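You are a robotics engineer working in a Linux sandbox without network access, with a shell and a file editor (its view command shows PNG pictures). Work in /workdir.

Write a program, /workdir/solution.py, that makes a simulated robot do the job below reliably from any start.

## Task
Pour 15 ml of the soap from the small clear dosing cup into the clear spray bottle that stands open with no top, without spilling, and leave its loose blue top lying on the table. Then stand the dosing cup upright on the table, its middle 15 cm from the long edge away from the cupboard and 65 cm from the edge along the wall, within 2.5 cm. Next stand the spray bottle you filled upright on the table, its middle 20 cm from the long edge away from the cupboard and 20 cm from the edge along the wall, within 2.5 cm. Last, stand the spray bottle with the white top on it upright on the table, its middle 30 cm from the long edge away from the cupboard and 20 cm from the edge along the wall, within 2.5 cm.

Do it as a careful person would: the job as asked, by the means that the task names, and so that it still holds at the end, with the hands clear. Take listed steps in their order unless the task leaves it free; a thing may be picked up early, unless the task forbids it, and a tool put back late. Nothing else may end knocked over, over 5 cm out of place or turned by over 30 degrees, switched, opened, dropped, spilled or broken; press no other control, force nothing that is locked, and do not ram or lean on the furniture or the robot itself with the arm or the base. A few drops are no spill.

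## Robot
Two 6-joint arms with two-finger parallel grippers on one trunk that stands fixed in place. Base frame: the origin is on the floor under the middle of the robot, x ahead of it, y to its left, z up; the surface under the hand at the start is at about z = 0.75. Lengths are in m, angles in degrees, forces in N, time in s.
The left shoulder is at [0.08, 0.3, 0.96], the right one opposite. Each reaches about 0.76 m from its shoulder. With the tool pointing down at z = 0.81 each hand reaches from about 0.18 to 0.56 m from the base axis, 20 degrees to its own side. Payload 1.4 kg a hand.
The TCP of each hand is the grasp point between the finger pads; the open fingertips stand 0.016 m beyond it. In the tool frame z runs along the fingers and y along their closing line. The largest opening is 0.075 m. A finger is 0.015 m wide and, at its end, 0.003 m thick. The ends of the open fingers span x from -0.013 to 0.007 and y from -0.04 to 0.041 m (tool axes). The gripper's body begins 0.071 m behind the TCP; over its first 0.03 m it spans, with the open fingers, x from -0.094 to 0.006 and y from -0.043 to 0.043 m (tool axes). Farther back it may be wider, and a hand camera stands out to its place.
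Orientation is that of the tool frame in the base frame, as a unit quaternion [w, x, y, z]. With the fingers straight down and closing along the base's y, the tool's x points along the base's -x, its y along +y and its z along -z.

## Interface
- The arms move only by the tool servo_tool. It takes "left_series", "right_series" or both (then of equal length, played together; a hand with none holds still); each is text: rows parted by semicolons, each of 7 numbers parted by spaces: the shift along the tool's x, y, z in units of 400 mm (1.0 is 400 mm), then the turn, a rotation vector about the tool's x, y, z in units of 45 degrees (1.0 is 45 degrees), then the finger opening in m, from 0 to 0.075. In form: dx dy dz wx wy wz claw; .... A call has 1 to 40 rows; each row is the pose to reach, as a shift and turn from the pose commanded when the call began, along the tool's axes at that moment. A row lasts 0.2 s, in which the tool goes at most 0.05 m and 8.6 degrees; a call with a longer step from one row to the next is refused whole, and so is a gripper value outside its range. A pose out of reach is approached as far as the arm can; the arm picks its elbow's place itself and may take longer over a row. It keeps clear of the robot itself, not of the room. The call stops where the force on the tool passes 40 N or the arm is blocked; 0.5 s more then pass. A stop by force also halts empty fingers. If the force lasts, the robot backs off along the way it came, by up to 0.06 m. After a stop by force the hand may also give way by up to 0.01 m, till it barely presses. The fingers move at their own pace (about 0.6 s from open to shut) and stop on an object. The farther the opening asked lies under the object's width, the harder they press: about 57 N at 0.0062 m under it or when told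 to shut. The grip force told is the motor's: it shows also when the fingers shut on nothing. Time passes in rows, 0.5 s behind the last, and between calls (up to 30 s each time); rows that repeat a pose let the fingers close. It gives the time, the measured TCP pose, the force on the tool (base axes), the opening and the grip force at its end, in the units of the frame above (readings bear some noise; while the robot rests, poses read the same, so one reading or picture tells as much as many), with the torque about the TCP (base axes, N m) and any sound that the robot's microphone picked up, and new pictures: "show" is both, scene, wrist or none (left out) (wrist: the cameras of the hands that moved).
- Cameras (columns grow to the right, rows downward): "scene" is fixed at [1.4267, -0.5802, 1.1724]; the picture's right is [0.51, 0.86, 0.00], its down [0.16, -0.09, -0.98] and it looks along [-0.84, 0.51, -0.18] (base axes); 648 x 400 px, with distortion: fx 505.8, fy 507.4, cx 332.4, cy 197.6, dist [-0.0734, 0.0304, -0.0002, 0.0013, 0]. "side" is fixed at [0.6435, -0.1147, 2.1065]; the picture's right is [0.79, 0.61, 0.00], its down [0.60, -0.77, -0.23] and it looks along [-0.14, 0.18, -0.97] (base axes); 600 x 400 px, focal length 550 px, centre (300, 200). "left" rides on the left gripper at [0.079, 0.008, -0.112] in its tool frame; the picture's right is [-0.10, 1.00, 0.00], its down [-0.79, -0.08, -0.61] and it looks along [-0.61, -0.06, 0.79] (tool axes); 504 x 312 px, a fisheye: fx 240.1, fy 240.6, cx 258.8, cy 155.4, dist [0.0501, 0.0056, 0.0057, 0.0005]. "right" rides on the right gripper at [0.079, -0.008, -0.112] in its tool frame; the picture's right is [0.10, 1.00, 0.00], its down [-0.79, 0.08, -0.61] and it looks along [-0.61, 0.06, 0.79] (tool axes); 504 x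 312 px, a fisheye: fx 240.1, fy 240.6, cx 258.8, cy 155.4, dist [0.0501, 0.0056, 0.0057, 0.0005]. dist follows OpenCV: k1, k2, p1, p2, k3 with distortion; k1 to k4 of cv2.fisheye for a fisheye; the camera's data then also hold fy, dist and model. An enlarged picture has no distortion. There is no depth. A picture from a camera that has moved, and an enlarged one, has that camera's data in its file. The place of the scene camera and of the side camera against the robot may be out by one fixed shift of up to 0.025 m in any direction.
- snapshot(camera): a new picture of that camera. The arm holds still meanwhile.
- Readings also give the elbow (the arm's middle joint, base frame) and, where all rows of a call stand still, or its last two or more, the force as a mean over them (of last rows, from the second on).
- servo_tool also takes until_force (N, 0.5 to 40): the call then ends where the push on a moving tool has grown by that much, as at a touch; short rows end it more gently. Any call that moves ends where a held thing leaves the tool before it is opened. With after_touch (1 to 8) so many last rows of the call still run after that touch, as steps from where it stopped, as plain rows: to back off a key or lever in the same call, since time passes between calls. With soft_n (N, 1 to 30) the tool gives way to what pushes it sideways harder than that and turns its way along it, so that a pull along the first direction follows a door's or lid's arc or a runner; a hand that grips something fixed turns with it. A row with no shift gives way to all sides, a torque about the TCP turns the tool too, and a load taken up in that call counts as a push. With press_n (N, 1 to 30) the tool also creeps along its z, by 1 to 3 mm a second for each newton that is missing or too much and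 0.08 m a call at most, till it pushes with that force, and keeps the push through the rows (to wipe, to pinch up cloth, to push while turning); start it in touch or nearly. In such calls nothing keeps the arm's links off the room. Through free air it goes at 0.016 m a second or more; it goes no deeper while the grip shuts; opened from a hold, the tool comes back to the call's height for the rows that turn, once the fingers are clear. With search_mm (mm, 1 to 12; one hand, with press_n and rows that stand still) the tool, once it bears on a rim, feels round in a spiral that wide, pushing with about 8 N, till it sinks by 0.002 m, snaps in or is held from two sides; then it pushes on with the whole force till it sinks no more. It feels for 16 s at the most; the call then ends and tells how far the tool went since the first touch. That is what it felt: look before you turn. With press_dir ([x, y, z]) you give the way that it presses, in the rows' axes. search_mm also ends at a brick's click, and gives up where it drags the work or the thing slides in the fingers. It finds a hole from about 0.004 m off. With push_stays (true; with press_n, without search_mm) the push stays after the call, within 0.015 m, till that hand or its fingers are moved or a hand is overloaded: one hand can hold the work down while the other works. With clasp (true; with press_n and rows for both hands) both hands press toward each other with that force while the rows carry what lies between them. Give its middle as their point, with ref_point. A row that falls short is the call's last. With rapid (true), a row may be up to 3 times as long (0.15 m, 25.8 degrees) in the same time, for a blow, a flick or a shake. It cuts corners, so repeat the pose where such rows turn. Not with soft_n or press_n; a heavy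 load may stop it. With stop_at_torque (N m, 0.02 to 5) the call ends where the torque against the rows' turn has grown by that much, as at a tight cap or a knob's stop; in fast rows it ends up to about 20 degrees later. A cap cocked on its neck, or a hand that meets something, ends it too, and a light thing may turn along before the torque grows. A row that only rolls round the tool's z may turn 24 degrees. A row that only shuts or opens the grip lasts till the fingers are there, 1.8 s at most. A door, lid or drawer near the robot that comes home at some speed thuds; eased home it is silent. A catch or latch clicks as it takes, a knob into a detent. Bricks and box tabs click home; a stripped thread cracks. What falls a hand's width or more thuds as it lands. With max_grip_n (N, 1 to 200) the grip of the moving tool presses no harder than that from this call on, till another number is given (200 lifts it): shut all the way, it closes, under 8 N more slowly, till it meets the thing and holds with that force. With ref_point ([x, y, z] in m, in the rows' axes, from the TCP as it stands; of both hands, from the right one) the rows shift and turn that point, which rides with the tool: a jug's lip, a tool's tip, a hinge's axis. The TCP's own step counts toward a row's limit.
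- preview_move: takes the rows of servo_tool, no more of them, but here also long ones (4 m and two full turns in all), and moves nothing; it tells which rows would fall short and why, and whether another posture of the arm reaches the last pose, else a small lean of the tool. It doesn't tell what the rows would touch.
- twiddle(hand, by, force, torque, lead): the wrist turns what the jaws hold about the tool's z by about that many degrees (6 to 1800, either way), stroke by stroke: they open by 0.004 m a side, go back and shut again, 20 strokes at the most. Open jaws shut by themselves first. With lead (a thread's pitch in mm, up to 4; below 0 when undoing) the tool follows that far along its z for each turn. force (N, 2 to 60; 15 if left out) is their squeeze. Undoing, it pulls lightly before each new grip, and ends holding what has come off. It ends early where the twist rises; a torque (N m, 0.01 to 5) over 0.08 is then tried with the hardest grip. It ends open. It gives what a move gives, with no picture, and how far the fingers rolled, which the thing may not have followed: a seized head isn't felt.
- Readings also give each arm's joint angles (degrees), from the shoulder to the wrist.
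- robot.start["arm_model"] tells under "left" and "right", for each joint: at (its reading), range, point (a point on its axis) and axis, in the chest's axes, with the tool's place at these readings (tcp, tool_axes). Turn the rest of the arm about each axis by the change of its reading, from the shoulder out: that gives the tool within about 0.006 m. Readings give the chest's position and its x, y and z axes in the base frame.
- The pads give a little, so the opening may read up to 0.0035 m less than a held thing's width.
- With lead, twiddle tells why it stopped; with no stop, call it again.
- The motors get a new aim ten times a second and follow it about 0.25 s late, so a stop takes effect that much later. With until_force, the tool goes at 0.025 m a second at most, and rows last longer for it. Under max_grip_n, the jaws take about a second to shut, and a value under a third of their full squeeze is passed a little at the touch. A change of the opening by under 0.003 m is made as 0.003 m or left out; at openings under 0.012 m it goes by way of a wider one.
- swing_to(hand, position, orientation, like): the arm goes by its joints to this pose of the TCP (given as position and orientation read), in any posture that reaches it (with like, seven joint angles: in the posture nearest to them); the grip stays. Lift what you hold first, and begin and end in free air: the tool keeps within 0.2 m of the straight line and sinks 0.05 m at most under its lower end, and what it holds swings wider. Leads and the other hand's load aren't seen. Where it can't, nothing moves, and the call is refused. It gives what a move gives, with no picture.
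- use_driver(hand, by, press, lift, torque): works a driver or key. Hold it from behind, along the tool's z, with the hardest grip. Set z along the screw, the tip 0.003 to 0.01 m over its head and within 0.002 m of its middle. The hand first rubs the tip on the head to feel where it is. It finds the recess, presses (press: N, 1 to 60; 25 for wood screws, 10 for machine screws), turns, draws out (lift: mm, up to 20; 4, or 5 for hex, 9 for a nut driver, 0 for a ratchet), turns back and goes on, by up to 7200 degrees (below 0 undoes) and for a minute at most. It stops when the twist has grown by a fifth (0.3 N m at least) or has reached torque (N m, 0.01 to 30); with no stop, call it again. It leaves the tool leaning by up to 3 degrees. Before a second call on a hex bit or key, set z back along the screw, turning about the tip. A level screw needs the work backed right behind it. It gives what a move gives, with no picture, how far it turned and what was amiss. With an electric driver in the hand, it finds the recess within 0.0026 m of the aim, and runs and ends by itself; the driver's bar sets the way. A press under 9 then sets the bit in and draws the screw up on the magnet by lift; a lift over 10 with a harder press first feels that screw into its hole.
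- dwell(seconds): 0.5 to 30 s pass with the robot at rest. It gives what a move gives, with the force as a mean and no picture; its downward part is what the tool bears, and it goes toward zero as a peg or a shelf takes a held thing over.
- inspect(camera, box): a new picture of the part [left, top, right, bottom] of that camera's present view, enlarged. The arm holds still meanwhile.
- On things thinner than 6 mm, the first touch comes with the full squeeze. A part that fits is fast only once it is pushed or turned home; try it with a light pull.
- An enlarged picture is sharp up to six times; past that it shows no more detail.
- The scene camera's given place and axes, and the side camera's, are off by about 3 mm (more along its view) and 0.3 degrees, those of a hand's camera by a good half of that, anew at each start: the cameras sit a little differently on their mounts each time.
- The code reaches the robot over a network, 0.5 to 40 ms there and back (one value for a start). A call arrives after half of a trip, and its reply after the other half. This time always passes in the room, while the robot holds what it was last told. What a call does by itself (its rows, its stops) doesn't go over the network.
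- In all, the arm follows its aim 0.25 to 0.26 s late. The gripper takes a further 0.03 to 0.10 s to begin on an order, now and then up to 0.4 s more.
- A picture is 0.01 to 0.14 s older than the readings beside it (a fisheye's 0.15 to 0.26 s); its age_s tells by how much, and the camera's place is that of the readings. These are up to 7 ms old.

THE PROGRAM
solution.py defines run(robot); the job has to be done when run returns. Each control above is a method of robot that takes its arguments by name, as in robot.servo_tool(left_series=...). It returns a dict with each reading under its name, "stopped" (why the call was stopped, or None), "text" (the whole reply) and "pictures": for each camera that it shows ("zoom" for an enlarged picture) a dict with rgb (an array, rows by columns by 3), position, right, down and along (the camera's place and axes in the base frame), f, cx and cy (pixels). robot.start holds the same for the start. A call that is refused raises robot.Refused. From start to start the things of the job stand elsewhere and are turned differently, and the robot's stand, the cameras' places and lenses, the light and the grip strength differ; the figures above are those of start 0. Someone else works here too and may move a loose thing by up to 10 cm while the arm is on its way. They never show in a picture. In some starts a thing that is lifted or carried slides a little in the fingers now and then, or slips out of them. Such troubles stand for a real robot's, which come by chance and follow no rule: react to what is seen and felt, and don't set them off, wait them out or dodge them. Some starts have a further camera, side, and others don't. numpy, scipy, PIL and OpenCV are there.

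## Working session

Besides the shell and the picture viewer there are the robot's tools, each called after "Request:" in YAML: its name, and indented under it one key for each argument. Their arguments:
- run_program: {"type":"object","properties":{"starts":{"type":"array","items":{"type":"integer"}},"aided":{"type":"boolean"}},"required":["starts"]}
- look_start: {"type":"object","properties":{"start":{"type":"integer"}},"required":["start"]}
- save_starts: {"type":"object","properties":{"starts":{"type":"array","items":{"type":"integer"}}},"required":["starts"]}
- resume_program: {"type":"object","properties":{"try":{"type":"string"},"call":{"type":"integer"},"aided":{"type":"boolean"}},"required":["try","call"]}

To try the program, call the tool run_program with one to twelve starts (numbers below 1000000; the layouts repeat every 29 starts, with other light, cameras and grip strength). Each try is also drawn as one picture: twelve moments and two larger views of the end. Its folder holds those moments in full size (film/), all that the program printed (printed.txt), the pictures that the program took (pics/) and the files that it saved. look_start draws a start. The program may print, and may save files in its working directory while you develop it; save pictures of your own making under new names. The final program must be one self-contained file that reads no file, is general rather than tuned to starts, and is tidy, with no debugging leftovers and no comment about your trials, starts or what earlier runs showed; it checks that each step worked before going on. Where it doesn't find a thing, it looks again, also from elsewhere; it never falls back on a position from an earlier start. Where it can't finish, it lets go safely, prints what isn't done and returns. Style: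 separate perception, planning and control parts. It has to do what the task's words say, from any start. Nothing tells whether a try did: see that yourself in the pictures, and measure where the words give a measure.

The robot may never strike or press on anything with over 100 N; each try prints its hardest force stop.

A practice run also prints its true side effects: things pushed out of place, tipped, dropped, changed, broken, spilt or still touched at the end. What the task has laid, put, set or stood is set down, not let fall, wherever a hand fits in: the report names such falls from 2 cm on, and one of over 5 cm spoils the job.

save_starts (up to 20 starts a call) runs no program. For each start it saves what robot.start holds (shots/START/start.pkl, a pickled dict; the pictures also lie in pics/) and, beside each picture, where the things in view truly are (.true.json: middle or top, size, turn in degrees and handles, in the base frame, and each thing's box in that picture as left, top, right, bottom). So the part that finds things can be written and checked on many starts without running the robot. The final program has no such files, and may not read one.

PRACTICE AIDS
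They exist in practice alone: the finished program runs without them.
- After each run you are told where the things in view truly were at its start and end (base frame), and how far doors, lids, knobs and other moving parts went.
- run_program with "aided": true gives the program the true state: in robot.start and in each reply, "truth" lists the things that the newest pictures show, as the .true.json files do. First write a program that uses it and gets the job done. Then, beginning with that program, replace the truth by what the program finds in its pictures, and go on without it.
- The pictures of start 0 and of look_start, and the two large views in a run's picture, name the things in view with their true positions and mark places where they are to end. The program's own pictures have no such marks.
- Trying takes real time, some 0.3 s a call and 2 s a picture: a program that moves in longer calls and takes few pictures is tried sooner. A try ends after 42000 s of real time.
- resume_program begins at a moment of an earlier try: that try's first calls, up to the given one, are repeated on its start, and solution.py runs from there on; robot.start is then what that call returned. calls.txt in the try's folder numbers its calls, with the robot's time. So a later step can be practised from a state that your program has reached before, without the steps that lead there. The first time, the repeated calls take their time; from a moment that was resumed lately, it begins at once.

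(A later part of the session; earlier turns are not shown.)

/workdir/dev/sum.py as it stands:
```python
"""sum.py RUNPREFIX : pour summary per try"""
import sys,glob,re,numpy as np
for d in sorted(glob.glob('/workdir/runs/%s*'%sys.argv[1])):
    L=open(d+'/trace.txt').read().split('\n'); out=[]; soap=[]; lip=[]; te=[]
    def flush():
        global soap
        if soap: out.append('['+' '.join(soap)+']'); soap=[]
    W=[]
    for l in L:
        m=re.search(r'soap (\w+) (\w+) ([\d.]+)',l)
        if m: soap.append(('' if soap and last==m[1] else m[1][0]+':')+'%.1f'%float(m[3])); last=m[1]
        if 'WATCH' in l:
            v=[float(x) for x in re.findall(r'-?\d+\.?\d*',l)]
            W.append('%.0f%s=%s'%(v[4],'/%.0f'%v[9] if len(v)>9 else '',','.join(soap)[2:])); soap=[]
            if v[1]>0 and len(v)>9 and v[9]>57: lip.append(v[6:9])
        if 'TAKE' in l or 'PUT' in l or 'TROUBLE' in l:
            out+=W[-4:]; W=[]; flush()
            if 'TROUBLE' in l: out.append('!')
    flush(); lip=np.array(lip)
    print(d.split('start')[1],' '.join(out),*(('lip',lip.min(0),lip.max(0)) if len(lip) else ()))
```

Request:
run_program:
  starts: [326,327,328,329,332,333,334,335,336,337,339,340]
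  aided: true

```text
start 326: the program ran to its end; ended at 201 s after 247 calls; force stops 0; side effects: none; picture: runs/029_start326/film.png
truly, at the start (base frame, m): dosing cup middle [0.64, -0.181, 0.774], turned -25.0 degrees; tall spray bottle middle [0.432, 0.128, 0.803], turned 8.0 degrees; table top top [0.75, -0.175, 0.75], turned 0.0 degrees; slim spray bottle middle [0.55, 0.12, 0.795], turned 0.0 degrees; white spray button middle [0.55, 0.12, 0.859], slid to -0.0 (shut 0.0, open 0.005); spray hood middle [0.55, 0.12, 0.856], turned 0.0 degrees; spray top middle [0.55, 0.12, 0.803], turned 0.0 degrees; jar lid middle [0.64, -0.35, 0.779], turned 0.0 degrees; travel jar middle [0.64, -0.35, 0.766], turned 0.0 degrees; bottle cap middle [0.65, -0.48, 0.831], turned -85.0 degrees; medium travel bottle middle [0.65, -0.48, 0.793], turned -85.0 degrees; spray top middle [0.7, 0.132, 0.762], turned 0.0 degrees; bottle cap middle [0.74, -0.485, 0.831], turned -95.0 degrees; sponge middle [0.77, -0.35, 0.766]; blue spray button middle [0.7, 0.069, 0.762], slid to -0.0 (shut 0.0, open 0.005); medium travel bottle middle [0.74, -0.485, 0.793], turned -95.0 degrees
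truly, at the end (base frame, m): dosing cup middle [0.443, -0.193, 0.774], turned -61.0 degrees; tall spray bottle middle [0.488, 0.253, 0.803], turned 37.0 degrees; table top top [0.75, -0.175, 0.75], turned 0.0 degrees; slim spray bottle middle [0.586, 0.255, 0.795], turned -10.0 degrees; white spray button middle [0.586, 0.255, 0.859], slid to -0.0 (shut 0.0, open 0.005); spray hood middle [0.586, 0.255, 0.856], turned -10.0 degrees; spray top middle [0.586, 0.255, 0.803], turned -10.0 degrees; jar lid middle [0.64, -0.35, 0.779], turned 0.0 degrees; travel jar middle [0.64, -0.35, 0.766], turned 0.0 degrees; bottle cap middle [0.65, -0.48, 0.831], turned -85.0 degrees; medium travel bottle middle [0.65, -0.48, 0.793], turned -85.0 degrees
truly, parts that move: white spray button slides from 0 (shut) to 5 (open) mm: -0 at the start, -0 to -0 on the way, -0 at the end; blue spray button slides from 0 (shut) to 5 (open) mm: -0 at the start, -0 to -0 on the way, -0 at the end; pump swivel turns from 0 (shut) to 360 (open) degrees: 0 at the start, 0 to 0 on the way, 0 at the end; soap pump slides from 0 (shut) to 11 (open) mm: -0 at the start, -0 to -0 on the way, -0 at the end
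Done.
pictures 185 MB 701 real 1863 cpu 61 [' 183.1 SLIPPED']

start 327: the program ran to its end; ended at 242 s after 290 calls; force stops 0; side effects: none; picture: runs/029_start327/film.png
truly, at the start (base frame, m): dosing cup middle [0.637, 0.004, 0.774], turned 71.0 degrees; tall spray bottle middle [0.426, 0.039, 0.803], turned 163.0 degrees; table top top [0.8, -0.125, 0.75], turned 0.0 degrees; slim spray bottle middle [0.6, 0.17, 0.795], turned 0.0 degrees; white spray button middle [0.6, 0.17, 0.859], slid to -0.0 (shut 0.0, open 0.005); spray hood middle [0.6, 0.17, 0.856], turned 0.0 degrees; spray top middle [0.6, 0.17, 0.803], turned 0.0 degrees; jar lid middle [0.69, -0.3, 0.779], turned 0.0 degrees; travel jar middle [0.69, -0.3, 0.766], turned 0.0 degrees; bottle cap middle [0.7, -0.43, 0.831], turned -85.0 degrees; medium travel bottle middle [0.7, -0.43, 0.793], turned -85.0 degrees; spray top middle [0.75, 0.182, 0.762], turned 0.0 degrees; blue spray button middle [0.75, 0.119, 0.762], slid to -0.0 (shut 0.0, open 0.005); bottle cap middle [0.79, -0.435, 0.831], turned -95.0 degrees; medium travel bottle middle [0.79, -0.435, 0.793], turned -95.0 degrees; sponge middle [0.82, -0.3, 0.766]
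truly, at the end (base frame, m): dosing cup middle [0.487, -0.149, 0.774], turned 57.0 degrees; tall spray bottle middle [0.536, 0.299, 0.803], turned -166.0 degrees; table top top [0.8, -0.125, 0.75], turned 0.0 degrees; slim spray bottle middle [0.631, 0.3, 0.795], turned 38.0 degrees; white spray button middle [0.631, 0.3, 0.859], slid to -0.0 (shut 0.0, open 0.005); spray hood middle [0.631, 0.3, 0.856], turned 38.0 degrees; spray top middle [0.631, 0.3, 0.803], turned 38.0 degrees; jar lid middle [0.69, -0.3, 0.779], turned 0.0 degrees; travel jar middle [0.69, -0.3, 0.766], turned 0.0 degrees; bottle cap middle [0.7, -0.43, 0.831], turned -85.0 degrees; medium travel bottle middle [0.7, -0.43, 0.793], turned -85.0 degrees
truly, parts that move: white spray button slides from 0 (shut) to 5 (open) mm: -0 at the start, -0 to -0 on the way, -0 at the end; blue spray button slides from 0 (shut) to 5 (open) mm: -0 at the start, -0 to -0 on the way, -0 at the end; pump swivel turns from 0 (shut) to 360 (open) degrees: 0 at the start, 0 to 0 on the way, 0 at the end; soap pump slides from 0 (shut) to 11 (open) mm: -0 at the start, -0 to -0 on the way, -0 at the end
Starting over: the dosing cup is not where it was.
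Done.
pictures 221 MB 441 real 1829 cpu 74 []

start 328: the program ran to its end; ended at 193 s after 243 calls; force stops 0; side effects: none; picture: runs/029_start328/film.png
truly, at the start (base frame, m): dosing cup middle [0.686, -0.122, 0.774], turned 6.0 degrees; tall spray bottle middle [0.579, -0.065, 0.803], turned -20.0 degrees; table top top [0.75, -0.175, 0.75], turned 0.0 degrees; slim spray bottle middle [0.55, 0.12, 0.795], turned 0.0 degrees; white spray button middle [0.55, 0.12, 0.859], slid to -0.0 (shut 0.0, open 0.005); spray hood middle [0.55, 0.12, 0.856], turned 0.0 degrees; spray top middle [0.55, 0.12, 0.803], turned 0.0 degrees; jar lid middle [0.64, -0.35, 0.779], turned 0.0 degrees; travel jar middle [0.64, -0.35, 0.766], turned 0.0 degrees; bottle cap middle [0.65, -0.48, 0.831], turned -85.0 degrees; medium travel bottle middle [0.65, -0.48, 0.793], turned -85.0 degrees; spray top middle [0.7, 0.132, 0.762], turned 0.0 degrees; bottle cap middle [0.74, -0.485, 0.831], turned -95.0 degrees; sponge middle [0.77, -0.35, 0.766]; medium travel bottle middle [0.74, -0.485, 0.793], turned -95.0 degrees; blue spray button middle [0.7, 0.069, 0.762], slid to -0.0 (shut 0.0, open 0.005)
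truly, at the end (base frame, m): dosing cup middle [0.44, -0.197, 0.774], turned 12.0 degrees; tall spray bottle middle [0.489, 0.252, 0.803], turned 20.0 degrees; table top top [0.75, -0.175, 0.75], turned 0.0 degrees; slim spray bottle middle [0.589, 0.248, 0.795], turned -9.0 degrees; white spray button middle [0.589, 0.248, 0.859], slid to -0.0 (shut 0.0, open 0.005); spray hood middle [0.589, 0.248, 0.856], turned -9.0 degrees; spray top middle [0.589, 0.248, 0.803], turned -9.0 degrees; jar lid middle [0.64, -0.35, 0.779], turned 0.0 degrees; travel jar middle [0.64, -0.35, 0.766], turned 0.0 degrees; bottle cap middle [0.65, -0.48, 0.831], turned -85.0 degrees; medium travel bottle middle [0.65, -0.48, 0.793], turned -85.0 degrees
truly, parts that move: white spray button slides from 0 (shut) to 5 (open) mm: -0 at the start, -0 to -0 on the way, -0 at the end; blue spray button slides from 0 (shut) to 5 (open) mm: -0 at the start, -0 to -0 on the way, -0 at the end; pump swivel turns from 0 (shut) to 360 (open) degrees: 0 at the start, 0 to 0 on the way, 0 at the end; soap pump slides from 0 (shut) to 11 (open) mm: -0 at the start, -0 to -0 on the way, -0 at the end
Done.
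pictures 179 MB 324 real 1856 cpu 51 []

start 329: the program ran to its end; ended at 199 s after 244 calls; force stops 0; side effects: none; picture: runs/029_start329/film.png
truly, at the start (base frame, m): dosing cup middle [0.594, -0.061, 0.774], turned 76.0 degrees; tall spray bottle middle [0.551, 0.007, 0.803], turned 0.0 degrees; table top top [0.75, -0.175, 0.75], turned 0.0 degrees; slim spray bottle middle [0.55, 0.12, 0.795], turned 0.0 degrees; white spray button middle [0.55, 0.12, 0.859], slid to -0.0 (shut 0.0, open 0.005); spray hood middle [0.55, 0.12, 0.856], turned 0.0 degrees; spray top middle [0.55, 0.12, 0.803], turned 0.0 degrees; jar lid middle [0.64, -0.35, 0.779], turned 0.0 degrees; travel jar middle [0.64, -0.35, 0.766], turned 0.0 degrees; bottle cap middle [0.65, -0.48, 0.831], turned -85.0 degrees; medium travel bottle middle [0.65, -0.48, 0.793], turned -85.0 degrees; spray top middle [0.7, 0.132, 0.762], turned 0.0 degrees; bottle cap middle [0.74, -0.485, 0.831], turned -95.0 degrees; sponge middle [0.77, -0.35, 0.766]; medium travel bottle middle [0.74, -0.485, 0.793], turned -95.0 degrees; blue spray button middle [0.7, 0.069, 0.762], slid to -0.0 (shut 0.0, open 0.005)
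truly, at the end (base frame, m): dosing cup middle [0.436, -0.197, 0.774], turned -9.0 degrees; tall spray bottle middle [0.486, 0.25, 0.803], turned 8.0 degrees; table top top [0.75, -0.175, 0.75], turned 0.0 degrees; slim spray bottle middle [0.582, 0.25, 0.795], turned -1.0 degrees; white spray button middle [0.582, 0.25, 0.859], slid to -0.0 (shut 0.0, open 0.005); spray hood middle [0.582, 0.25, 0.856], turned -1.0 degrees; spray top middle [0.582, 0.25, 0.803], turned -1.0 degrees; jar lid middle [0.64, -0.35, 0.779], turned 0.0 degrees; travel jar middle [0.64, -0.35, 0.766], turned 0.0 degrees; bottle cap middle [0.65, -0.48, 0.831], turned -85.0 degrees; medium travel bottle middle [0.65, -0.48, 0.793], turned -85.0 degrees
truly, parts that move: white spray button slides from 0 (shut) to 5 (open) mm: -0 at the start, -0 to -0 on the way, -0 at the end; blue spray button slides from 0 (shut) to 5 (open) mm: -0 at the start, -0 to -0 on the way, -0 at the end; pump swivel turns from 0 (shut) to 360 (open) degrees: 0 at the start, 0 to 0 on the way, 0 at the end; soap pump slides from 0 (shut) to 11 (open) mm: -0 at the start, -0 to -0 on the way, -0 at the end
Done.
pictures 182 MB 515 real 1822 cpu 56 ['  77.6 SLIPPED', '  99.0 SLIPPED']

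start 332: the program ran to its end; ended at 203 s after 233 calls; force stops 0; side effects: none; picture: runs/029_start332/film.png
truly, at the start (base frame, m): dosing cup middle [0.705, -0.179, 0.774], turned -110.0 degrees; tall spray bottle middle [0.501, -0.102, 0.803], turned 56.0 degrees; table top top [0.8, -0.175, 0.75], turned 0.0 degrees; slim spray bottle middle [0.6, 0.12, 0.795], turned 0.0 degrees; white spray button middle [0.6, 0.12, 0.859], slid to -0.0 (shut 0.0, open 0.005); spray hood middle [0.6, 0.12, 0.856], turned 0.0 degrees; spray top middle [0.6, 0.12, 0.803], turned 0.0 degrees; jar lid middle [0.69, -0.35, 0.779], turned 0.0 degrees; travel jar middle [0.69, -0.35, 0.766], turned 0.0 degrees; bottle cap middle [0.7, -0.48, 0.831], turned -85.0 degrees; medium travel bottle middle [0.7, -0.48, 0.793], turned -85.0 degrees; spray top middle [0.75, 0.132, 0.762], turned 0.0 degrees; bottle cap middle [0.79, -0.485, 0.831], turned -95.0 degrees; blue spray button middle [0.75, 0.069, 0.762], slid to -0.0 (shut 0.0, open 0.005); sponge middle [0.82, -0.35, 0.766]; medium travel bottle middle [0.79, -0.485, 0.793], turned -95.0 degrees
truly, at the end (base frame, m): dosing cup middle [0.494, -0.2, 0.774], turned -117.0 degrees; tall spray bottle middle [0.539, 0.255, 0.803], turned 88.0 degrees; table top top [0.8, -0.175, 0.75], turned 0.0 degrees; slim spray bottle middle [0.635, 0.25, 0.795], turned -8.0 degrees; white spray button middle [0.635, 0.25, 0.859], slid to -0.0 (shut 0.0, open 0.005); spray hood middle [0.635, 0.25, 0.856], turned -8.0 degrees; spray top middle [0.635, 0.25, 0.803], turned -8.0 degrees; jar lid middle [0.69, -0.35, 0.779], turned 0.0 degrees; travel jar middle [0.69, -0.35, 0.766], turned 0.0 degrees
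truly, parts that move: white spray button slides from 0 (shut) to 5 (open) mm: -0 at the start, -0 to -0 on the way, -0 at the end; blue spray button slides from 0 (shut) to 5 (open) mm: -0 at the start, -0 to -0 on the way, -0 at the end; pump swivel turns from 0 (shut) to 360 (open) degrees: 0 at the start, 0 to 0 on the way, 0 at the end; soap pump slides from 0 (shut) to 11 (open) mm: -0 at the start, -0 to -0 on the way, -0 at the end
Done.
pictures 168 MB 313 real 1886 cpu 53 [' 110.0 SLIPPED']

start 333: the program ran to its end; ended at 200 s after 239 calls; force stops 0; side effects: none; picture: runs/029_start333/film.png
truly, at the start (base frame, m): dosing cup middle [0.648, -0.154, 0.774], turned -131.0 degrees; tall spray bottle middle [0.573, -0.052, 0.803], turned -13.0 degrees; table top top [0.75, -0.175, 0.75], turned 0.0 degrees; slim spray bottle middle [0.55, 0.12, 0.795], turned 0.0 degrees; white spray button middle [0.55, 0.12, 0.859], slid to -0.0 (shut 0.0, open 0.005); spray hood middle [0.55, 0.12, 0.856], turned 0.0 degrees; spray top middle [0.55, 0.12, 0.803], turned 0.0 degrees; jar lid middle [0.64, -0.35, 0.779], turned 0.0 degrees; travel jar middle [0.64, -0.35, 0.766], turned 0.0 degrees; bottle cap middle [0.65, -0.48, 0.831], turned -85.0 degrees; medium travel bottle middle [0.65, -0.48, 0.793], turned -85.0 degrees; spray top middle [0.7, 0.132, 0.762], turned 0.0 degrees; bottle cap middle [0.74, -0.485, 0.831], turned -95.0 degrees; sponge middle [0.77, -0.35, 0.766]; medium travel bottle middle [0.74, -0.485, 0.793], turned -95.0 degrees; blue spray button middle [0.7, 0.069, 0.762], slid to -0.0 (shut 0.0, open 0.005)
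truly, at the end (base frame, m): dosing cup middle [0.441, -0.198, 0.774], turned -164.0 degrees; tall spray bottle middle [0.487, 0.252, 0.803], turned 0.0 degrees; table top top [0.75, -0.175, 0.75], turned 0.0 degrees; slim spray bottle middle [0.584, 0.252, 0.795], turned 0.0 degrees; white spray button middle [0.584, 0.252, 0.859], slid to -0.0 (shut 0.0, open 0.005); spray hood middle [0.584, 0.252, 0.856], turned 0.0 degrees; spray top middle [0.584, 0.252, 0.803], turned 0.0 degrees; jar lid middle [0.64, -0.35, 0.779], turned 0.0 degrees; travel jar middle [0.64, -0.35, 0.766], turned 0.0 degrees; bottle cap middle [0.65, -0.48, 0.831], turned -85.0 degrees; medium travel bottle middle [0.65, -0.48, 0.793], turned -85.0 degrees
truly, parts that move: white spray button slides from 0 (shut) to 5 (open) mm: -0 at the start, -0 to -0 on the way, -0 at the end; blue spray button slides from 0 (shut) to 5 (open) mm: -0 at the start, -0 to -0 on the way, -0 at the end; pump swivel turns from 0 (shut) to 360 (open) degrees: 0 at the start, 0 to 0 on the way, 0 at the end; soap pump slides from 0 (shut) to 11 (open) mm: -0 at the start, -0 to -0 on the way, -0 at the end
Done.
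pictures 176 MB 416 real 1960 cpu 55 [' 152.5 SLIPPED']

start 334: the program ran to its end; ended at 191 s after 227 calls; force stops 0; side effects: none; picture: runs/029_start334/film.png
truly, at the start (base frame, m): dosing cup middle [0.498, -0.065, 0.774], turned -98.0 degrees; tall spray bottle middle [0.386, -0.097, 0.803], turned -148.0 degrees; table top top [0.75, -0.175, 0.75], turned 0.0 degrees; slim spray bottle middle [0.55, 0.12, 0.795], turned 0.0 degrees; white spray button middle [0.55, 0.12, 0.859], slid to -0.0 (shut 0.0, open 0.005); spray hood middle [0.55, 0.12, 0.856], turned 0.0 degrees; spray top middle [0.55, 0.12, 0.803], turned 0.0 degrees; jar lid middle [0.64, -0.35, 0.779], turned 0.0 degrees; travel jar middle [0.64, -0.35, 0.766], turned 0.0 degrees; bottle cap middle [0.65, -0.48, 0.831], turned -85.0 degrees; medium travel bottle middle [0.65, -0.48, 0.793], turned -85.0 degrees; spray top middle [0.7, 0.132, 0.762], turned 0.0 degrees; bottle cap middle [0.74, -0.485, 0.831], turned -95.0 degrees; sponge middle [0.77, -0.35, 0.766]; blue spray button middle [0.7, 0.069, 0.762], slid to -0.0 (shut 0.0, open 0.005); medium travel bottle middle [0.74, -0.485, 0.793], turned -95.0 degrees
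truly, at the end (base frame, m): dosing cup middle [0.442, -0.199, 0.774], turned -134.0 degrees; tall spray bottle middle [0.483, 0.248, 0.803], turned -109.0 degrees; table top top [0.75, -0.175, 0.75], turned 0.0 degrees; slim spray bottle middle [0.584, 0.249, 0.795], turned 40.0 degrees; white spray button middle [0.584, 0.249, 0.859], slid to -0.0 (shut 0.0, open 0.005); spray hood middle [0.584, 0.249, 0.856], turned 40.0 degrees; spray top middle [0.584, 0.249, 0.803], turned 40.0 degrees; jar lid middle [0.64, -0.35, 0.779], turned 0.0 degrees; travel jar middle [0.64, -0.35, 0.766], turned 0.0 degrees; bottle cap middle [0.65, -0.48, 0.831], turned -85.0 degrees; medium travel bottle middle [0.65, -0.48, 0.793], turned -85.0 degrees
truly, parts that move: white spray button slides from 0 (shut) to 5 (open) mm: -0 at the start, -0 to -0 on the way, -0 at the end; blue spray button slides from 0 (shut) to 5 (open) mm: -0 at the start, -0 to -0 on the way, -0 at the end; pump swivel turns from 0 (shut) to 360 (open) degrees: 0 at the start, 0 to 0 on the way, 0 at the end; soap pump slides from 0 (shut) to 11 (open) mm: -0 at the start, -0 to -0 on the way, -0 at the end
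Done.
pictures 164 MB 247 real 1693 cpu 52 []

start 335: the program ran to its end; ended at 199 s after 246 calls; force stops 0; side effects: none; picture: runs/029_start335/film.png
truly, at the start (base frame, m): dosing cup middle [0.661, -0.155, 0.774], turned 55.0 degrees; tall spray bottle middle [0.448, -0.041, 0.803], turned 139.0 degrees; table top top [0.8, -0.175, 0.75], turned 0.0 degrees; slim spray bottle middle [0.6, 0.12, 0.795], turned 0.0 degrees; white spray button middle [0.6, 0.12, 0.859], slid to -0.0 (shut 0.0, open 0.005); spray hood middle [0.6, 0.12, 0.856], turned 0.0 degrees; spray top middle [0.6, 0.12, 0.803], turned 0.0 degrees; jar lid middle [0.69, -0.35, 0.779], turned 0.0 degrees; travel jar middle [0.69, -0.35, 0.766], turned 0.0 degrees; bottle cap middle [0.7, -0.48, 0.831], turned -85.0 degrees; medium travel bottle middle [0.7, -0.48, 0.793], turned -85.0 degrees; spray top middle [0.75, 0.132, 0.762], turned 0.0 degrees; blue spray button middle [0.75, 0.069, 0.762], slid to -0.0 (shut 0.0, open 0.005); bottle cap middle [0.79, -0.485, 0.831], turned -95.0 degrees; sponge middle [0.82, -0.35, 0.766]; medium travel bottle middle [0.79, -0.485, 0.793], turned -95.0 degrees
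truly, at the end (base frame, m): dosing cup middle [0.49, -0.2, 0.774], turned 57.0 degrees; tall spray bottle middle [0.536, 0.25, 0.803], turned 171.0 degrees; table top top [0.8, -0.175, 0.75], turned 0.0 degrees; slim spray bottle middle [0.636, 0.248, 0.795], turned -8.0 degrees; white spray button middle [0.636, 0.248, 0.859], slid to -0.0 (shut 0.0, open 0.005); spray hood middle [0.636, 0.248, 0.856], turned -8.0 degrees; spray top middle [0.636, 0.248, 0.803], turned -8.0 degrees; jar lid middle [0.69, -0.35, 0.779], turned 0.0 degrees; travel jar middle [0.69, -0.35, 0.766], turned 0.0 degrees
truly, parts that move: white spray button slides from 0 (shut) to 5 (open) mm: -0 at the start, -0 to -0 on the way, -0 at the end; blue spray button slides from 0 (shut) to 5 (open) mm: -0 at the start, -0 to -0 on the way, -0 at the end; pump swivel turns from 0 (shut) to 360 (open) degrees: 0 at the start, 0 to 0 on the way, 0 at the end; soap pump slides from 0 (shut) to 11 (open) mm: -0 at the start, -0 to -0 on the way, -0 at the end
Done.
pictures 181 MB 273 real 1708 cpu 53 []

start 336: the program ran to its end; ended at 202 s after 256 calls; force stops 0; side effects: none; picture: runs/029_start336/film.png
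truly, at the start (base frame, m): dosing cup middle [0.645, -0.124, 0.774], turned 93.0 degrees; tall spray bottle middle [0.593, -0.005, 0.803], turned 4.0 degrees; table top top [0.75, -0.175, 0.75], turned 0.0 degrees; slim spray bottle middle [0.55, 0.12, 0.795], turned 0.0 degrees; white spray button middle [0.55, 0.12, 0.859], slid to -0.0 (shut 0.0, open 0.005); spray hood middle [0.55, 0.12, 0.856], turned 0.0 degrees; spray top middle [0.55, 0.12, 0.803], turned 0.0 degrees; jar lid middle [0.64, -0.35, 0.779], turned 0.0 degrees; travel jar middle [0.64, -0.35, 0.766], turned 0.0 degrees; bottle cap middle [0.65, -0.48, 0.831], turned -85.0 degrees; medium travel bottle middle [0.65, -0.48, 0.793], turned -85.0 degrees; spray top middle [0.7, 0.132, 0.762], turned 0.0 degrees; bottle cap middle [0.74, -0.485, 0.831], turned -95.0 degrees; sponge middle [0.77, -0.35, 0.766]; medium travel bottle middle [0.74, -0.485, 0.793], turned -95.0 degrees; blue spray button middle [0.7, 0.069, 0.762], slid to -0.0 (shut 0.0, open 0.005)
truly, at the end (base frame, m): dosing cup middle [0.436, -0.202, 0.774], turned 130.0 degrees; tall spray bottle middle [0.489, 0.251, 0.803], turned 4.0 degrees; table top top [0.75, -0.175, 0.75], turned 0.0 degrees; slim spray bottle middle [0.585, 0.249, 0.795], turned -8.0 degrees; white spray button middle [0.585, 0.249, 0.859], slid to -0.0 (shut 0.0, open 0.005); spray hood middle [0.585, 0.249, 0.856], turned -8.0 degrees; spray top middle [0.585, 0.249, 0.803], turned -8.0 degrees; jar lid middle [0.64, -0.35, 0.779], turned 0.0 degrees; travel jar middle [0.64, -0.35, 0.766], turned 0.0 degrees; bottle cap middle [0.65, -0.48, 0.831], turned -85.0 degrees; medium travel bottle middle [0.65, -0.48, 0.793], turned -85.0 degrees
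truly, parts that move: white spray button slides from 0 (shut) to 5 (open) mm: -0 at the start, -0 to -0 on the way, -0 at the end; blue spray button slides from 0 (shut) to 5 (open) mm: -0 at the start, -0 to -0 on the way, -0 at the end; pump swivel turns from 0 (shut) to 360 (open) degrees: 0 at the start, 0 to 0 on the way, 0 at the end; soap pump slides from 0 (shut) to 11 (open) mm: -0 at the start, -0 to -0 on the way, -0 at the end
Done.
pictures 188 MB 315 real 1936 cpu 54 []

start 337: the program ran to its end; ended at 197 s after 244 calls; force stops 0; side effects: none; picture: runs/029_start337/film.png
truly, at the start (base frame, m): dosing cup middle [0.548, -0.244, 0.774], turned 78.0 degrees; tall spray bottle middle [0.491, 0.106, 0.803], turned -173.0 degrees; table top top [0.75, -0.175, 0.75], turned 0.0 degrees; slim spray bottle middle [0.55, 0.12, 0.795], turned 0.0 degrees; white spray button middle [0.55, 0.12, 0.859], slid to -0.0 (shut 0.0, open 0.005); spray hood middle [0.55, 0.12, 0.856], turned 0.0 degrees; spray top middle [0.55, 0.12, 0.803], turned 0.0 degrees; jar lid middle [0.64, -0.35, 0.779], turned 0.0 degrees; travel jar middle [0.64, -0.35, 0.766], turned 0.0 degrees; bottle cap middle [0.65, -0.48, 0.831], turned -85.0 degrees; medium travel bottle middle [0.65, -0.48, 0.793], turned -85.0 degrees; spray top middle [0.7, 0.132, 0.762], turned 0.0 degrees; bottle cap middle [0.74, -0.485, 0.831], turned -95.0 degrees; sponge middle [0.77, -0.35, 0.766]; blue spray button middle [0.7, 0.069, 0.762], slid to -0.0 (shut 0.0, open 0.005); medium travel bottle middle [0.74, -0.485, 0.793], turned -95.0 degrees
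truly, at the end (base frame, m): dosing cup middle [0.437, -0.198, 0.774], turned 54.0 degrees; tall spray bottle middle [0.487, 0.253, 0.803], turned 179.0 degrees; table top top [0.75, -0.175, 0.75], turned 0.0 degrees; slim spray bottle middle [0.586, 0.25, 0.795], turned 46.0 degrees; white spray button middle [0.586, 0.25, 0.859], slid to -0.0 (shut 0.0, open 0.005); spray hood middle [0.586, 0.25, 0.856], turned 46.0 degrees; spray top middle [0.586, 0.25, 0.803], turned 46.0 degrees; jar lid middle [0.64, -0.35, 0.779], turned 0.0 degrees; travel jar middle [0.64, -0.35, 0.766], turned 0.0 degrees; bottle cap middle [0.65, -0.48, 0.831], turned -85.0 degrees; medium travel bottle middle [0.65, -0.48, 0.793], turned -85.0 degrees
truly, parts that move: white spray button slides from 0 (shut) to 5 (open) mm: -0 at the start, -0 to -0 on the way, -0 at the end; blue spray button slides from 0 (shut) to 5 (open) mm: -0 at the start, -0 to -0 on the way, -0 at the end; pump swivel turns from 0 (shut) to 360 (open) degrees: 0 at the start, 0 to 0 on the way, 0 at the end; soap pump slides from 0 (shut) to 11 (open) mm: -0 at the start, -0 to -0 on the way, -0 at the end
Done.
pictures 184 MB 632 real 1865 cpu 60 ['  56.1 SLIPPED']

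start 339: the program ran to its end; ended at 263 s after 320 calls; force stops 0; side effects: none; picture: runs/029_start339/film.png
truly, at the start (base frame, m): dosing cup middle [0.702, -0.106, 0.774], turned 179.0 degrees; tall spray bottle middle [0.435, 0.0, 0.803], turned -6.0 degrees; table top top [0.85, -0.175, 0.75], turned 0.0 degrees; slim spray bottle middle [0.65, 0.12, 0.795], turned 0.0 degrees; white spray button middle [0.65, 0.12, 0.859], slid to -0.0 (shut 0.0, open 0.005); spray hood middle [0.65, 0.12, 0.856], turned 0.0 degrees; spray top middle [0.65, 0.12, 0.803], turned 0.0 degrees; jar lid middle [0.74, -0.35, 0.779], turned 0.0 degrees; travel jar middle [0.74, -0.35, 0.766], turned 0.0 degrees; bottle cap middle [0.75, -0.48, 0.831], turned -85.0 degrees; medium travel bottle middle [0.75, -0.48, 0.793], turned -85.0 degrees
truly, at the end (base frame, m): dosing cup middle [0.541, -0.196, 0.774], turned -176.0 degrees; tall spray bottle middle [0.582, 0.254, 0.803], turned 29.0 degrees; table top top [0.85, -0.175, 0.75], turned 0.0 degrees; slim spray bottle middle [0.683, 0.251, 0.795], turned 35.0 degrees; white spray button middle [0.683, 0.251, 0.859], slid to -0.0 (shut 0.0, open 0.005); spray hood middle [0.683, 0.251, 0.856], turned 35.0 degrees; spray top middle [0.683, 0.251, 0.803], turned 35.0 degrees
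truly, parts that move: white spray button slides from 0 (shut) to 5 (open) mm: -0 at the start, -0 to -0 on the way, -0 at the end; blue spray button slides from 0 (shut) to 5 (open) mm: -0 at the start, -0 to -0 on the way, -0 at the end; pump swivel turns from 0 (shut) to 360 (open) degrees: 0 at the start, 0 to 0 on the way, 0 at the end; soap pump slides from 0 (shut) to 11 (open) mm: -0 at the start, -0 to -0 on the way, -0 at the end
Starting over: the left arm was stopped: stopped in row 6 (left hand): the held thing left the tool; the commanded pose is now the measured one.
Starting over: the left arm does not reach that far.
Done.
pictures 235 MB 405 real 1700 cpu 76 [' 112.7 SLIPPED', ' 190.5 SLIPPED', ' 192.6 SLIPPED', ' 249.8 SLIPPED']

start 340: the program ran to its end; ended at 216 s after 240 calls; force stops 0; side effects: none; picture: runs/029_start340/film.png
truly, at the start (base frame, m): dosing cup middle [0.372, -0.091, 0.774], turned 8.0 degrees; tall spray bottle middle [0.537, 0.057, 0.803], turned 149.0 degrees; table top top [0.7, -0.175, 0.75], turned 0.0 degrees; slim spray bottle middle [0.5, 0.12, 0.795], turned 0.0 degrees; white spray button middle [0.5, 0.12, 0.859], slid to -0.0 (shut 0.0, open 0.005); spray hood middle [0.5, 0.12, 0.856], turned 0.0 degrees; spray top middle [0.5, 0.12, 0.803], turned 0.0 degrees; jar lid middle [0.59, -0.35, 0.779], turned 0.0 degrees; travel jar middle [0.59, -0.35, 0.766], turned 0.0 degrees; bottle cap middle [0.6, -0.48, 0.831], turned -85.0 degrees; medium travel bottle middle [0.6, -0.48, 0.793], turned -85.0 degrees; spray top middle [0.65, 0.132, 0.762], turned 0.0 degrees; sponge middle [0.72, -0.35, 0.766]; bottle cap middle [0.69, -0.485, 0.831], turned -95.0 degrees; medium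 travel bottle middle [0.69, -0.485, 0.793], turned -95.0 degrees; blue spray button middle [0.65, 0.069, 0.762], slid to -0.0 (shut 0.0, open 0.005)
truly, at the end (base frame, m): dosing cup middle [0.384, -0.199, 0.774], turned -2.0 degrees; tall spray bottle middle [0.434, 0.249, 0.803], turned 145.0 degrees; table top top [0.7, -0.175, 0.75], turned 0.0 degrees; slim spray bottle middle [0.536, 0.248, 0.795], turned -1.0 degrees; white spray button middle [0.536, 0.248, 0.859], slid to -0.0 (shut 0.0, open 0.005); spray hood middle [0.536, 0.248, 0.856], turned -1.0 degrees; spray top middle [0.536, 0.248, 0.803], turned -1.0 degrees; jar lid middle [0.59, -0.35, 0.779], turned 0.0 degrees; travel jar middle [0.59, -0.35, 0.766], turned 0.0 degrees; bottle cap middle [0.6, -0.48, 0.831], turned -85.0 degrees; medium travel bottle middle [0.6, -0.48, 0.793], turned -85.0 degrees; spray top middle [0.65, 0.132, 0.762], turned 0.0 degrees; blue spray button middle [0.65, 0.069, 0.762], slid to -0.0 (shut 0.0, open 0.005); bottle cap middle [0.69, -0.485, 0.831], turned -95.0 degrees; sponge middle [0.72, -0.35, 0.766]; medium travel bottle middle [0.69, -0.485, 0.793], turned -95.0 degrees
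truly, parts that move: white spray button slides from 0 (shut) to 5 (open) mm: -0 at the start, -0 to -0 on the way, -0 at the end; blue spray button slides from 0 (shut) to 5 (open) mm: -0 at the start, -0 to -0 on the way, -0 at the end; pump swivel turns from 0 (shut) to 360 (open) degrees: 0 at the start, 0 to 0 on the way, 0 at the end; soap pump slides from 0 (shut) to 11 (open) mm: -0 at the start, -0 to -0 on the way, -0 at the end
Done.
pictures 179 MB 401 real 1937 cpu 57 ['  59.4 SLIPPED', ' 160.5 SLIPPED']
```

```bash
cd /workdir; python3 dev/sum.py 029; n=$(grep -n TROUBLE runs/029_start327/trace.txt | head -1 | cut -d: -f1); sed -n "$((n-22)),$((n+3))p" runs/029_start327/trace.txt | cut -c1-200
```

```text
326 [c:19.9 20.1] 77/77=7.8 77/77=6.9 79/80=12.1 79/80=10.9 [c:1.9 2.1 b:15.3 15.5 15.7] lip [ 4.7 -4.4 10.7] [ 7.6  0.2 18.9]
327 [c:20.0] ! [c:20.1] 77/76=8.2 77/76=7.2 80/78=9.8 80/78=9.1 [c:4.9 5.3 b:14.2 14.3 14.3] lip [ 4.9 -0.4 14.3] [ 6.5  2.  19.1]
328 [c:20.0] 77/77=10.9 77/77=0.0 80/80=12.3 80/80=0.0 [c:0.7 1.8 b:15.2 16.4 14.9] lip [ 4.5 -6.9 15.3] [ 7.5 -0.9 21.3]
329 [c:20.3 20.1] 76/75=7.6 76/75=6.6 79/78=11.7 79/78=9.7 [c:4.5 b:14.4 14.4] lip [ 4.4 -2.1 13.4] [ 6.2  1.2 19.8]
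332 [c:19.9 19.2] 72/71=4.0 75/74=7.4 78/77=10.6 81/80=12.4 [c:0.0 0.0 b:15.6] lip [ 4.7  1.3 12.7] [ 6.1  3.8 18.9]
333 [c:20.0 19.7] 77/78=11.4 77/78=0.0 80/81=13.0 80/81=0.0 [c:1.9 b:15.9 16.8 0.0] lip [ 4.5 -6.1 17.8] [ 7.  -2.1 23.2]
334 [c:20.3 20.7] 70/71=3.4 73/73=5.8 76/76=7.4 78/79=10.8 [c:4.7 4.0 b:15.3 14.9] lip [ 4.6 -2.9 15.8] [ 5.9  1.5 18.7]
335 [c:19.9 19.7] 78/77=11.1 78/77=9.4 80/79=12.7 80/79=11.1 [c:3.5 3.6 b:15.2 16.4] lip [ 5.4  0.5 12. ] [ 6.9  3.2 19. ]
336 [c:20.0 20.8] 76/76=7.8 76/76=0.0 79/79=12.2 79/79=0.0 [c:3.9 3.8 b:15.1] lip [ 5.9 -4.  13.2] [ 7.6  1.7 19.8]
337 [c:20.3 20.0] 77/78=0.0 77/78=11.8 79/81=12.7 79/81=13.6 [c:0.0 b:15.5 0.0 16.5] lip [ 5.4 -1.9 12.4] [ 7.2  1.2 20.9]
339 [c:19.7 19.3] 78/78=12.4 78/78=10.3 81/81=14.2 81/81=11.7 [c:2.5 0.0 b:16.3 16.2] ! ! lip [ 6.7 -0.2 12.7] [ 8.5  3.4 19.6]
340 [c:20.4 20.1] 76/76=7.6 76/76=8.0 79/78=12.2 79/78=11.1 [c:4.1 b:15.0 15.0] lip [ 5.2 -0.9 16.7] [ 6.8  3.2 20. ]
  10.7       soap cup scene 20.00 ml
  10.7  plan pour 0.01
  10.7 TAKE cup
  33.6   move left 22 to [583.  57. 920.] miss [ 0.4  0.7 -0.8] q [24. 50. 51. 44. 85. -6.] F [-13.   6.  -3.] w 75.0
  33.6    #28 scene cup  1.00 vis 1.00 [-1.4  1.5 -1.5] [-0.1 -0.   0. ] tilt 0.1
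  33.6    #29 scene bot  0.85 vis 1.00 [ 1.1 -0.8  0.8] [-0.1 -0.   0. ] tilt 0.1
  33.6    #30 scene slim 0.86 vis 1.00 [ 0.   0.1 -0. ] [-0.  0.  0.] tilt 0.0
  33.6 update cup [659.    9.4] vs truth [22.   5.4  0. ] tilt 0.0/0 bot [448.7  44.9] vs truth [22.7  5.9  0. ] tilt 0.0/0 slim [623.8 174.9] vs truth [23.8  4.9  0. ] tilt 0.0/0 clutter 34
  33.6    #33 right bot  0.78 vis 1.00 [-10.7 -11.1   9.5] [ 1.3 -0.6  0. ] tilt 1.4
  33.6   learn True [ 6.8  9.1 -5.3] shift [ 7. 11. -5.] twist [ 0.4  0.3 -0.1]
  33.6    #34 right cup  0.93 vis 1.00 [ 2.7 -7.1  1. ] [-0.2 -0.7  0. ] tilt 0.7
  33.6   learn True [16.4 -0.7 -0.9] shift [26.  7. -5.] twist [-1.4  0.7 -1.2]
  33.6    #35 right slim 0.80 vis 1.00 [ 0.8  1.9 -0.3] [-0.4  0.4  0. ] tilt 0.6
  33.6   learn True [-0.6  1.6 -0.2] shift [26.  9. -5.] twist [-1.2  0.7 -1.2]
  33.6    #36 left  cup  0.65 vis 1.00 [-14.  -20.3  -0.5] [-1.9  0.6  0. ] tilt 2.0
  33.6   learn True [ 9.7 13.3  1. ] shift [6. 6. 1.] twist [-2.8  0.1 -0.2]
  40.8   move left 12 to [617.  36. 823.] miss [-2.   0.1 -1.1] q [25. 53. 76.  2. 82. -5.] F [-2.  1.  2.] w 75.0
  40.8    #37 left  cup  0.78 vis 1.00 [  3.6 -13.4  18.2] [0.7 5.4 0. ] tilt 5.4
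  40.8   learn True [ -6.7  12.9 -21.3] shift [-11.  20. -27.] twist [-4.3 -3.6  1. ]
  43.8   move left 10 to [659.   9. 781.] miss [ 0.3 -0.5  2.3] q [26. 80. 25. 29. 82. -3.] F [ 3. -1. -1.] w 75.0
  43.8    #38 left  cup  0.73 vis 1.00 [ -7.8   6.7 -14.3] [ 3.1 -2.9  0. ] tilt 4.2
  43.8   learn False [0. 0. 0.] shift [-11.  20. -27.] twist [-4.3 -3.6  1. ]
  43.8 TROUBLE the dosing cup is not where it was
  43.8 SURVEY
  43.8 LET_GO
  45.3 PARK
```

```bash
cd /workdir && n=$(grep -n TROUBLE runs/029_start339/trace.txt | head -1 | cut -d: -f1); sed -n "$((n-16)),$((n+45))p" runs/029_start339/trace.txt | cut -c1-200
```

```text
 171.1   learn True [-0. -0. -0.] shift [-42.   1.   7.] twist [ 0.9 -4.7 -1.3]
 171.1    #160 right bot  0.77 vis 1.00 [ 0.9  1.2 -0.6] [ 0.2 -0.2  0. ] tilt 0.2
 171.1   learn True [ 0.1 -0.2 -0. ] shift [-42.   1.   6.] twist [ 0.9 -4.7 -1.3]
 171.1    #161 left  slim 0.77 vis 1.00 [-3.1 -8.7  3.5] [-0.8  0.4  0. ] tilt 0.9
 171.1   learn True [ 1.9  5.4 -3.3] shift [-16.  -4.   0.] twist [-2.7  1.8  2.6]
 175.8   move left 9 to [589. 140. 852.] miss [-0.7 -0.9  1. ] q [16. 45. 78. 16. 87.  3.] F [-11.   3.   1.] w 59.8
 175.8    #162 left  slim 0.73 vis 1.00 [1.9 0.  0. ] [0.3 0.2 0. ] tilt 0.4
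 175.8   learn True [-1.6 -0.2 -0.2] shift [-18.  -4.   0.] twist [-2.7  1.7  2.3]
 178.2   move left 8 to [629. 128. 802.] miss [-1.3  1.   0.2] q [16. 59. 63. 15. 87.  2.] F [-9.  3.  0.] w 59.8
 178.2    #163 left  slim 0.74 vis 0.81 [ 3.3  2.3 -0.5] [0.2 0.1 0. ] tilt 0.2
 178.2   learn True [-2.5 -2.6  0.2] shift [-21.  -9.  -0.] twist [-4.1  1.4  0.4]
 179.2   move left 1 to [629. 128. 802.] miss [-2.1 -1.8  0.8] q [16. 60. 61. 18. 85. -0.] F [-9.  3.  1.] w 59.8
 179.9   move left 1 to [629. 128. 802.] miss [ 2.2 -1.9  3.6] q [15. 61. 61. 17. 85.  0.] F [ 3. -1.  2.] w 59.8
 180.7   move left 1 to [629. 128. 802.] miss [-1.9 -1.1 -0.8] q [15. 61. 60. 18. 85.  0.] F [-7.  2.  1.] w 59.8
 181.5   move left 1 to [629. 128. 802.] miss [ 0.5 -0.4 -0.4] q [15. 61. 61. 17. 86.  0.] F [ 9. -3. -1.] w 59.8
 188.0 STOPPED stopped in row 6 (left hand): the held thing left the tool; the commanded pose is now the measured one
 188.0 TROUBLE the left arm was stopped: stopped in row 6 (left hand): the held thing left the tool; the commanded pose is now the measured one
 188.0 SURVEY
 188.0 LET_GO
 189.4 PARK
 190.5   move right 3 to [ 319. -282.  960.] miss [3.2 0.6 3.2] q [-10. -34. 143.  27.  61. -28.] F [2. 1. 2.] w 74.7
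 190.5 LET_GO
 190.5  plan stand the spray bottle with the white top 0.19
 190.5 PUT
 190.5    #165 HELD  slim 0.64 vis 0.58 [ -8.5   1.6 -19.5] [1.5 5.8 0. ] tilt 6.4
 190.5   learn True [0. 0. 0.] shift [-21.  -9.  -0.] twist [-4.1  1.4  0.4] vs truth [-15.2   6.9   9.7] tilt 7.0/15 hold [ 4.2 -1.7 68. ] 43.2
 190.5 SLIPPED
 190.5  plan stand the spray bottle with the white top 0.12
 190.5  plan carry the spray bottle with the white top 0.00
 192.6   move left 4 to [635. 126. 848.] miss [-3.3  0.6 -9.1] q [15. 54. 68. 11. 85.  0.] F [ 8. -1. -2.] w 18.9
 192.6    #166 HELD  slim 0.73 vis 0.98 [-6.6  2.6 -7.4] [ -4.8 -17.7   0.1] tilt 17.8
 192.6   learn True [ 0.  0. -0.] shift [-21.  -9.  -0.] twist [-4.1  1.4  0.4] vs truth [-16.6   7.8   5. ] tilt 15.1/20 hold [14.  -1.7 71.2] 59.5
 192.6 SLIPPED
 192.6    #167 scene slim 0.88 vis 0.55 [ 5.1 -5.7  2.8] [ 0.7 -0.4  0.2] tilt 15.4
 192.6    #168 right slim 0.46 vis 0.65 [  7.5   3.9 -12.4] [0.8 0.3 0.2] tilt 14.7
 192.6   learn True [-0.1 -1.3 -0.4] shift [-22. -10.  -1.] twist [-4.1  1.3  0.2] vs truth [-16.1   6.3   3.8] tilt 16.5/20 hold [14.3 -1.7 71.8] 60.8
 192.6 TROUBLE the left arm does not reach that far
 192.6 SURVEY
 192.6 LET_GO
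 194.6 PARK
 195.5   move right 2 to [ 319. -282.  960.] miss [3.2 1.3 0.7] q [-10. -33. 143.  26.  61. -28.] F [-2.  1. -1.] w 74.7
 195.5 LET_GO
 195.5  plan stand the spray bottle with the white top 0.08
 195.5 PUT
 195.5    #169 HELD  slim 0.72 vis 0.99 [-0.1  0.1 -0. ] [ 0.  -0.3  0. ] tilt 18.2
 195.5  plan stand the spray bottle with the white top 0.00
 195.5  plan carry the spray bottle with the white top 0.00
 198.4   move left 8 to [576. 125. 852.] miss [-1.   1.5 -2.9] q [17. 53. 59. 37. 87.  1.] F [-15.   5.  -1.] w 18.9
 198.4    #170 HELD  slim 0.67 vis 0.97 [ 0.8 -0.6 -0.2] [-0.6 -0.3 -0. ] tilt 1.6
 198.4    #171 scene slim 0.76 vis 0.42 [-13.6  11.3 -10.5] [ 1.3 -0.4 -0. ] tilt 1.5
 198.4    #172 right slim 0.85 vis 0.79 [ 18.6   5.  -42.9] [-1.2  0.7  0. ] tilt 1.3
 198.4   learn True [0.2 2.5 0.2] shift [-21.  -9.  -0.] twist [-4.4  1.5  1. ] vs truth [-18.2   5.6   0.7] tilt 1.0/4 hold [14.6 -1.7 71.6] 60.5
 200.7   move left 5 to [577. 125. 829.] miss [-0.5  0.8 -2.9] q [17. 55. 62. 32. 86.  2.] F [ 9. -2. -0.] w 18.9
 201.4   move left 1 to [577. 125. 829.] miss [-2.5  3.1 -3.8] q [17. 55. 62. 33. 86.  2.] F [-10.   3.  -1.] w 18.9
 202.4   move left 2 to [577. 125. 829.] miss [ 1.  -0.3 -0.3] q [17. 55. 62. 33. 86.  2.] F [10. -2. -2.] w 18.9
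 202.4    #173 HELD  slim 0.73 vis 1.00 [-0.7  0.3  0. ] [-0.3 -0.5 -0. ] tilt 2.3
 202.4    #174 scene slim 0.82 vis 0.48 [ 8.4 -4.6  5.3] [ 0.5 -0.6  0. ] tilt 0.8
 202.4   height 4.6 [0.752, 0.846] 5
 204.1   move left 3 to [578. 125. 823.] miss [0.9 0.2 0.9] q [17. 55. 62. 31. 86.  2.] F [ 3. -1.  2.] w 18.9
 204.1    #175 scene slim 0.84 vis 0.48 [ 9.2 -5.7  8.2] [ 0.2 -0.2  0. ] tilt 0.7
 204.1   height 2.4 [0.749, 0.843] 5
 205.4   move left 3 to [578. 125. 819.] miss [0.1 0.  4.7] q [17. 55. 62. 31. 86.  2.] F [0. 0. 3.] w 18.9
```

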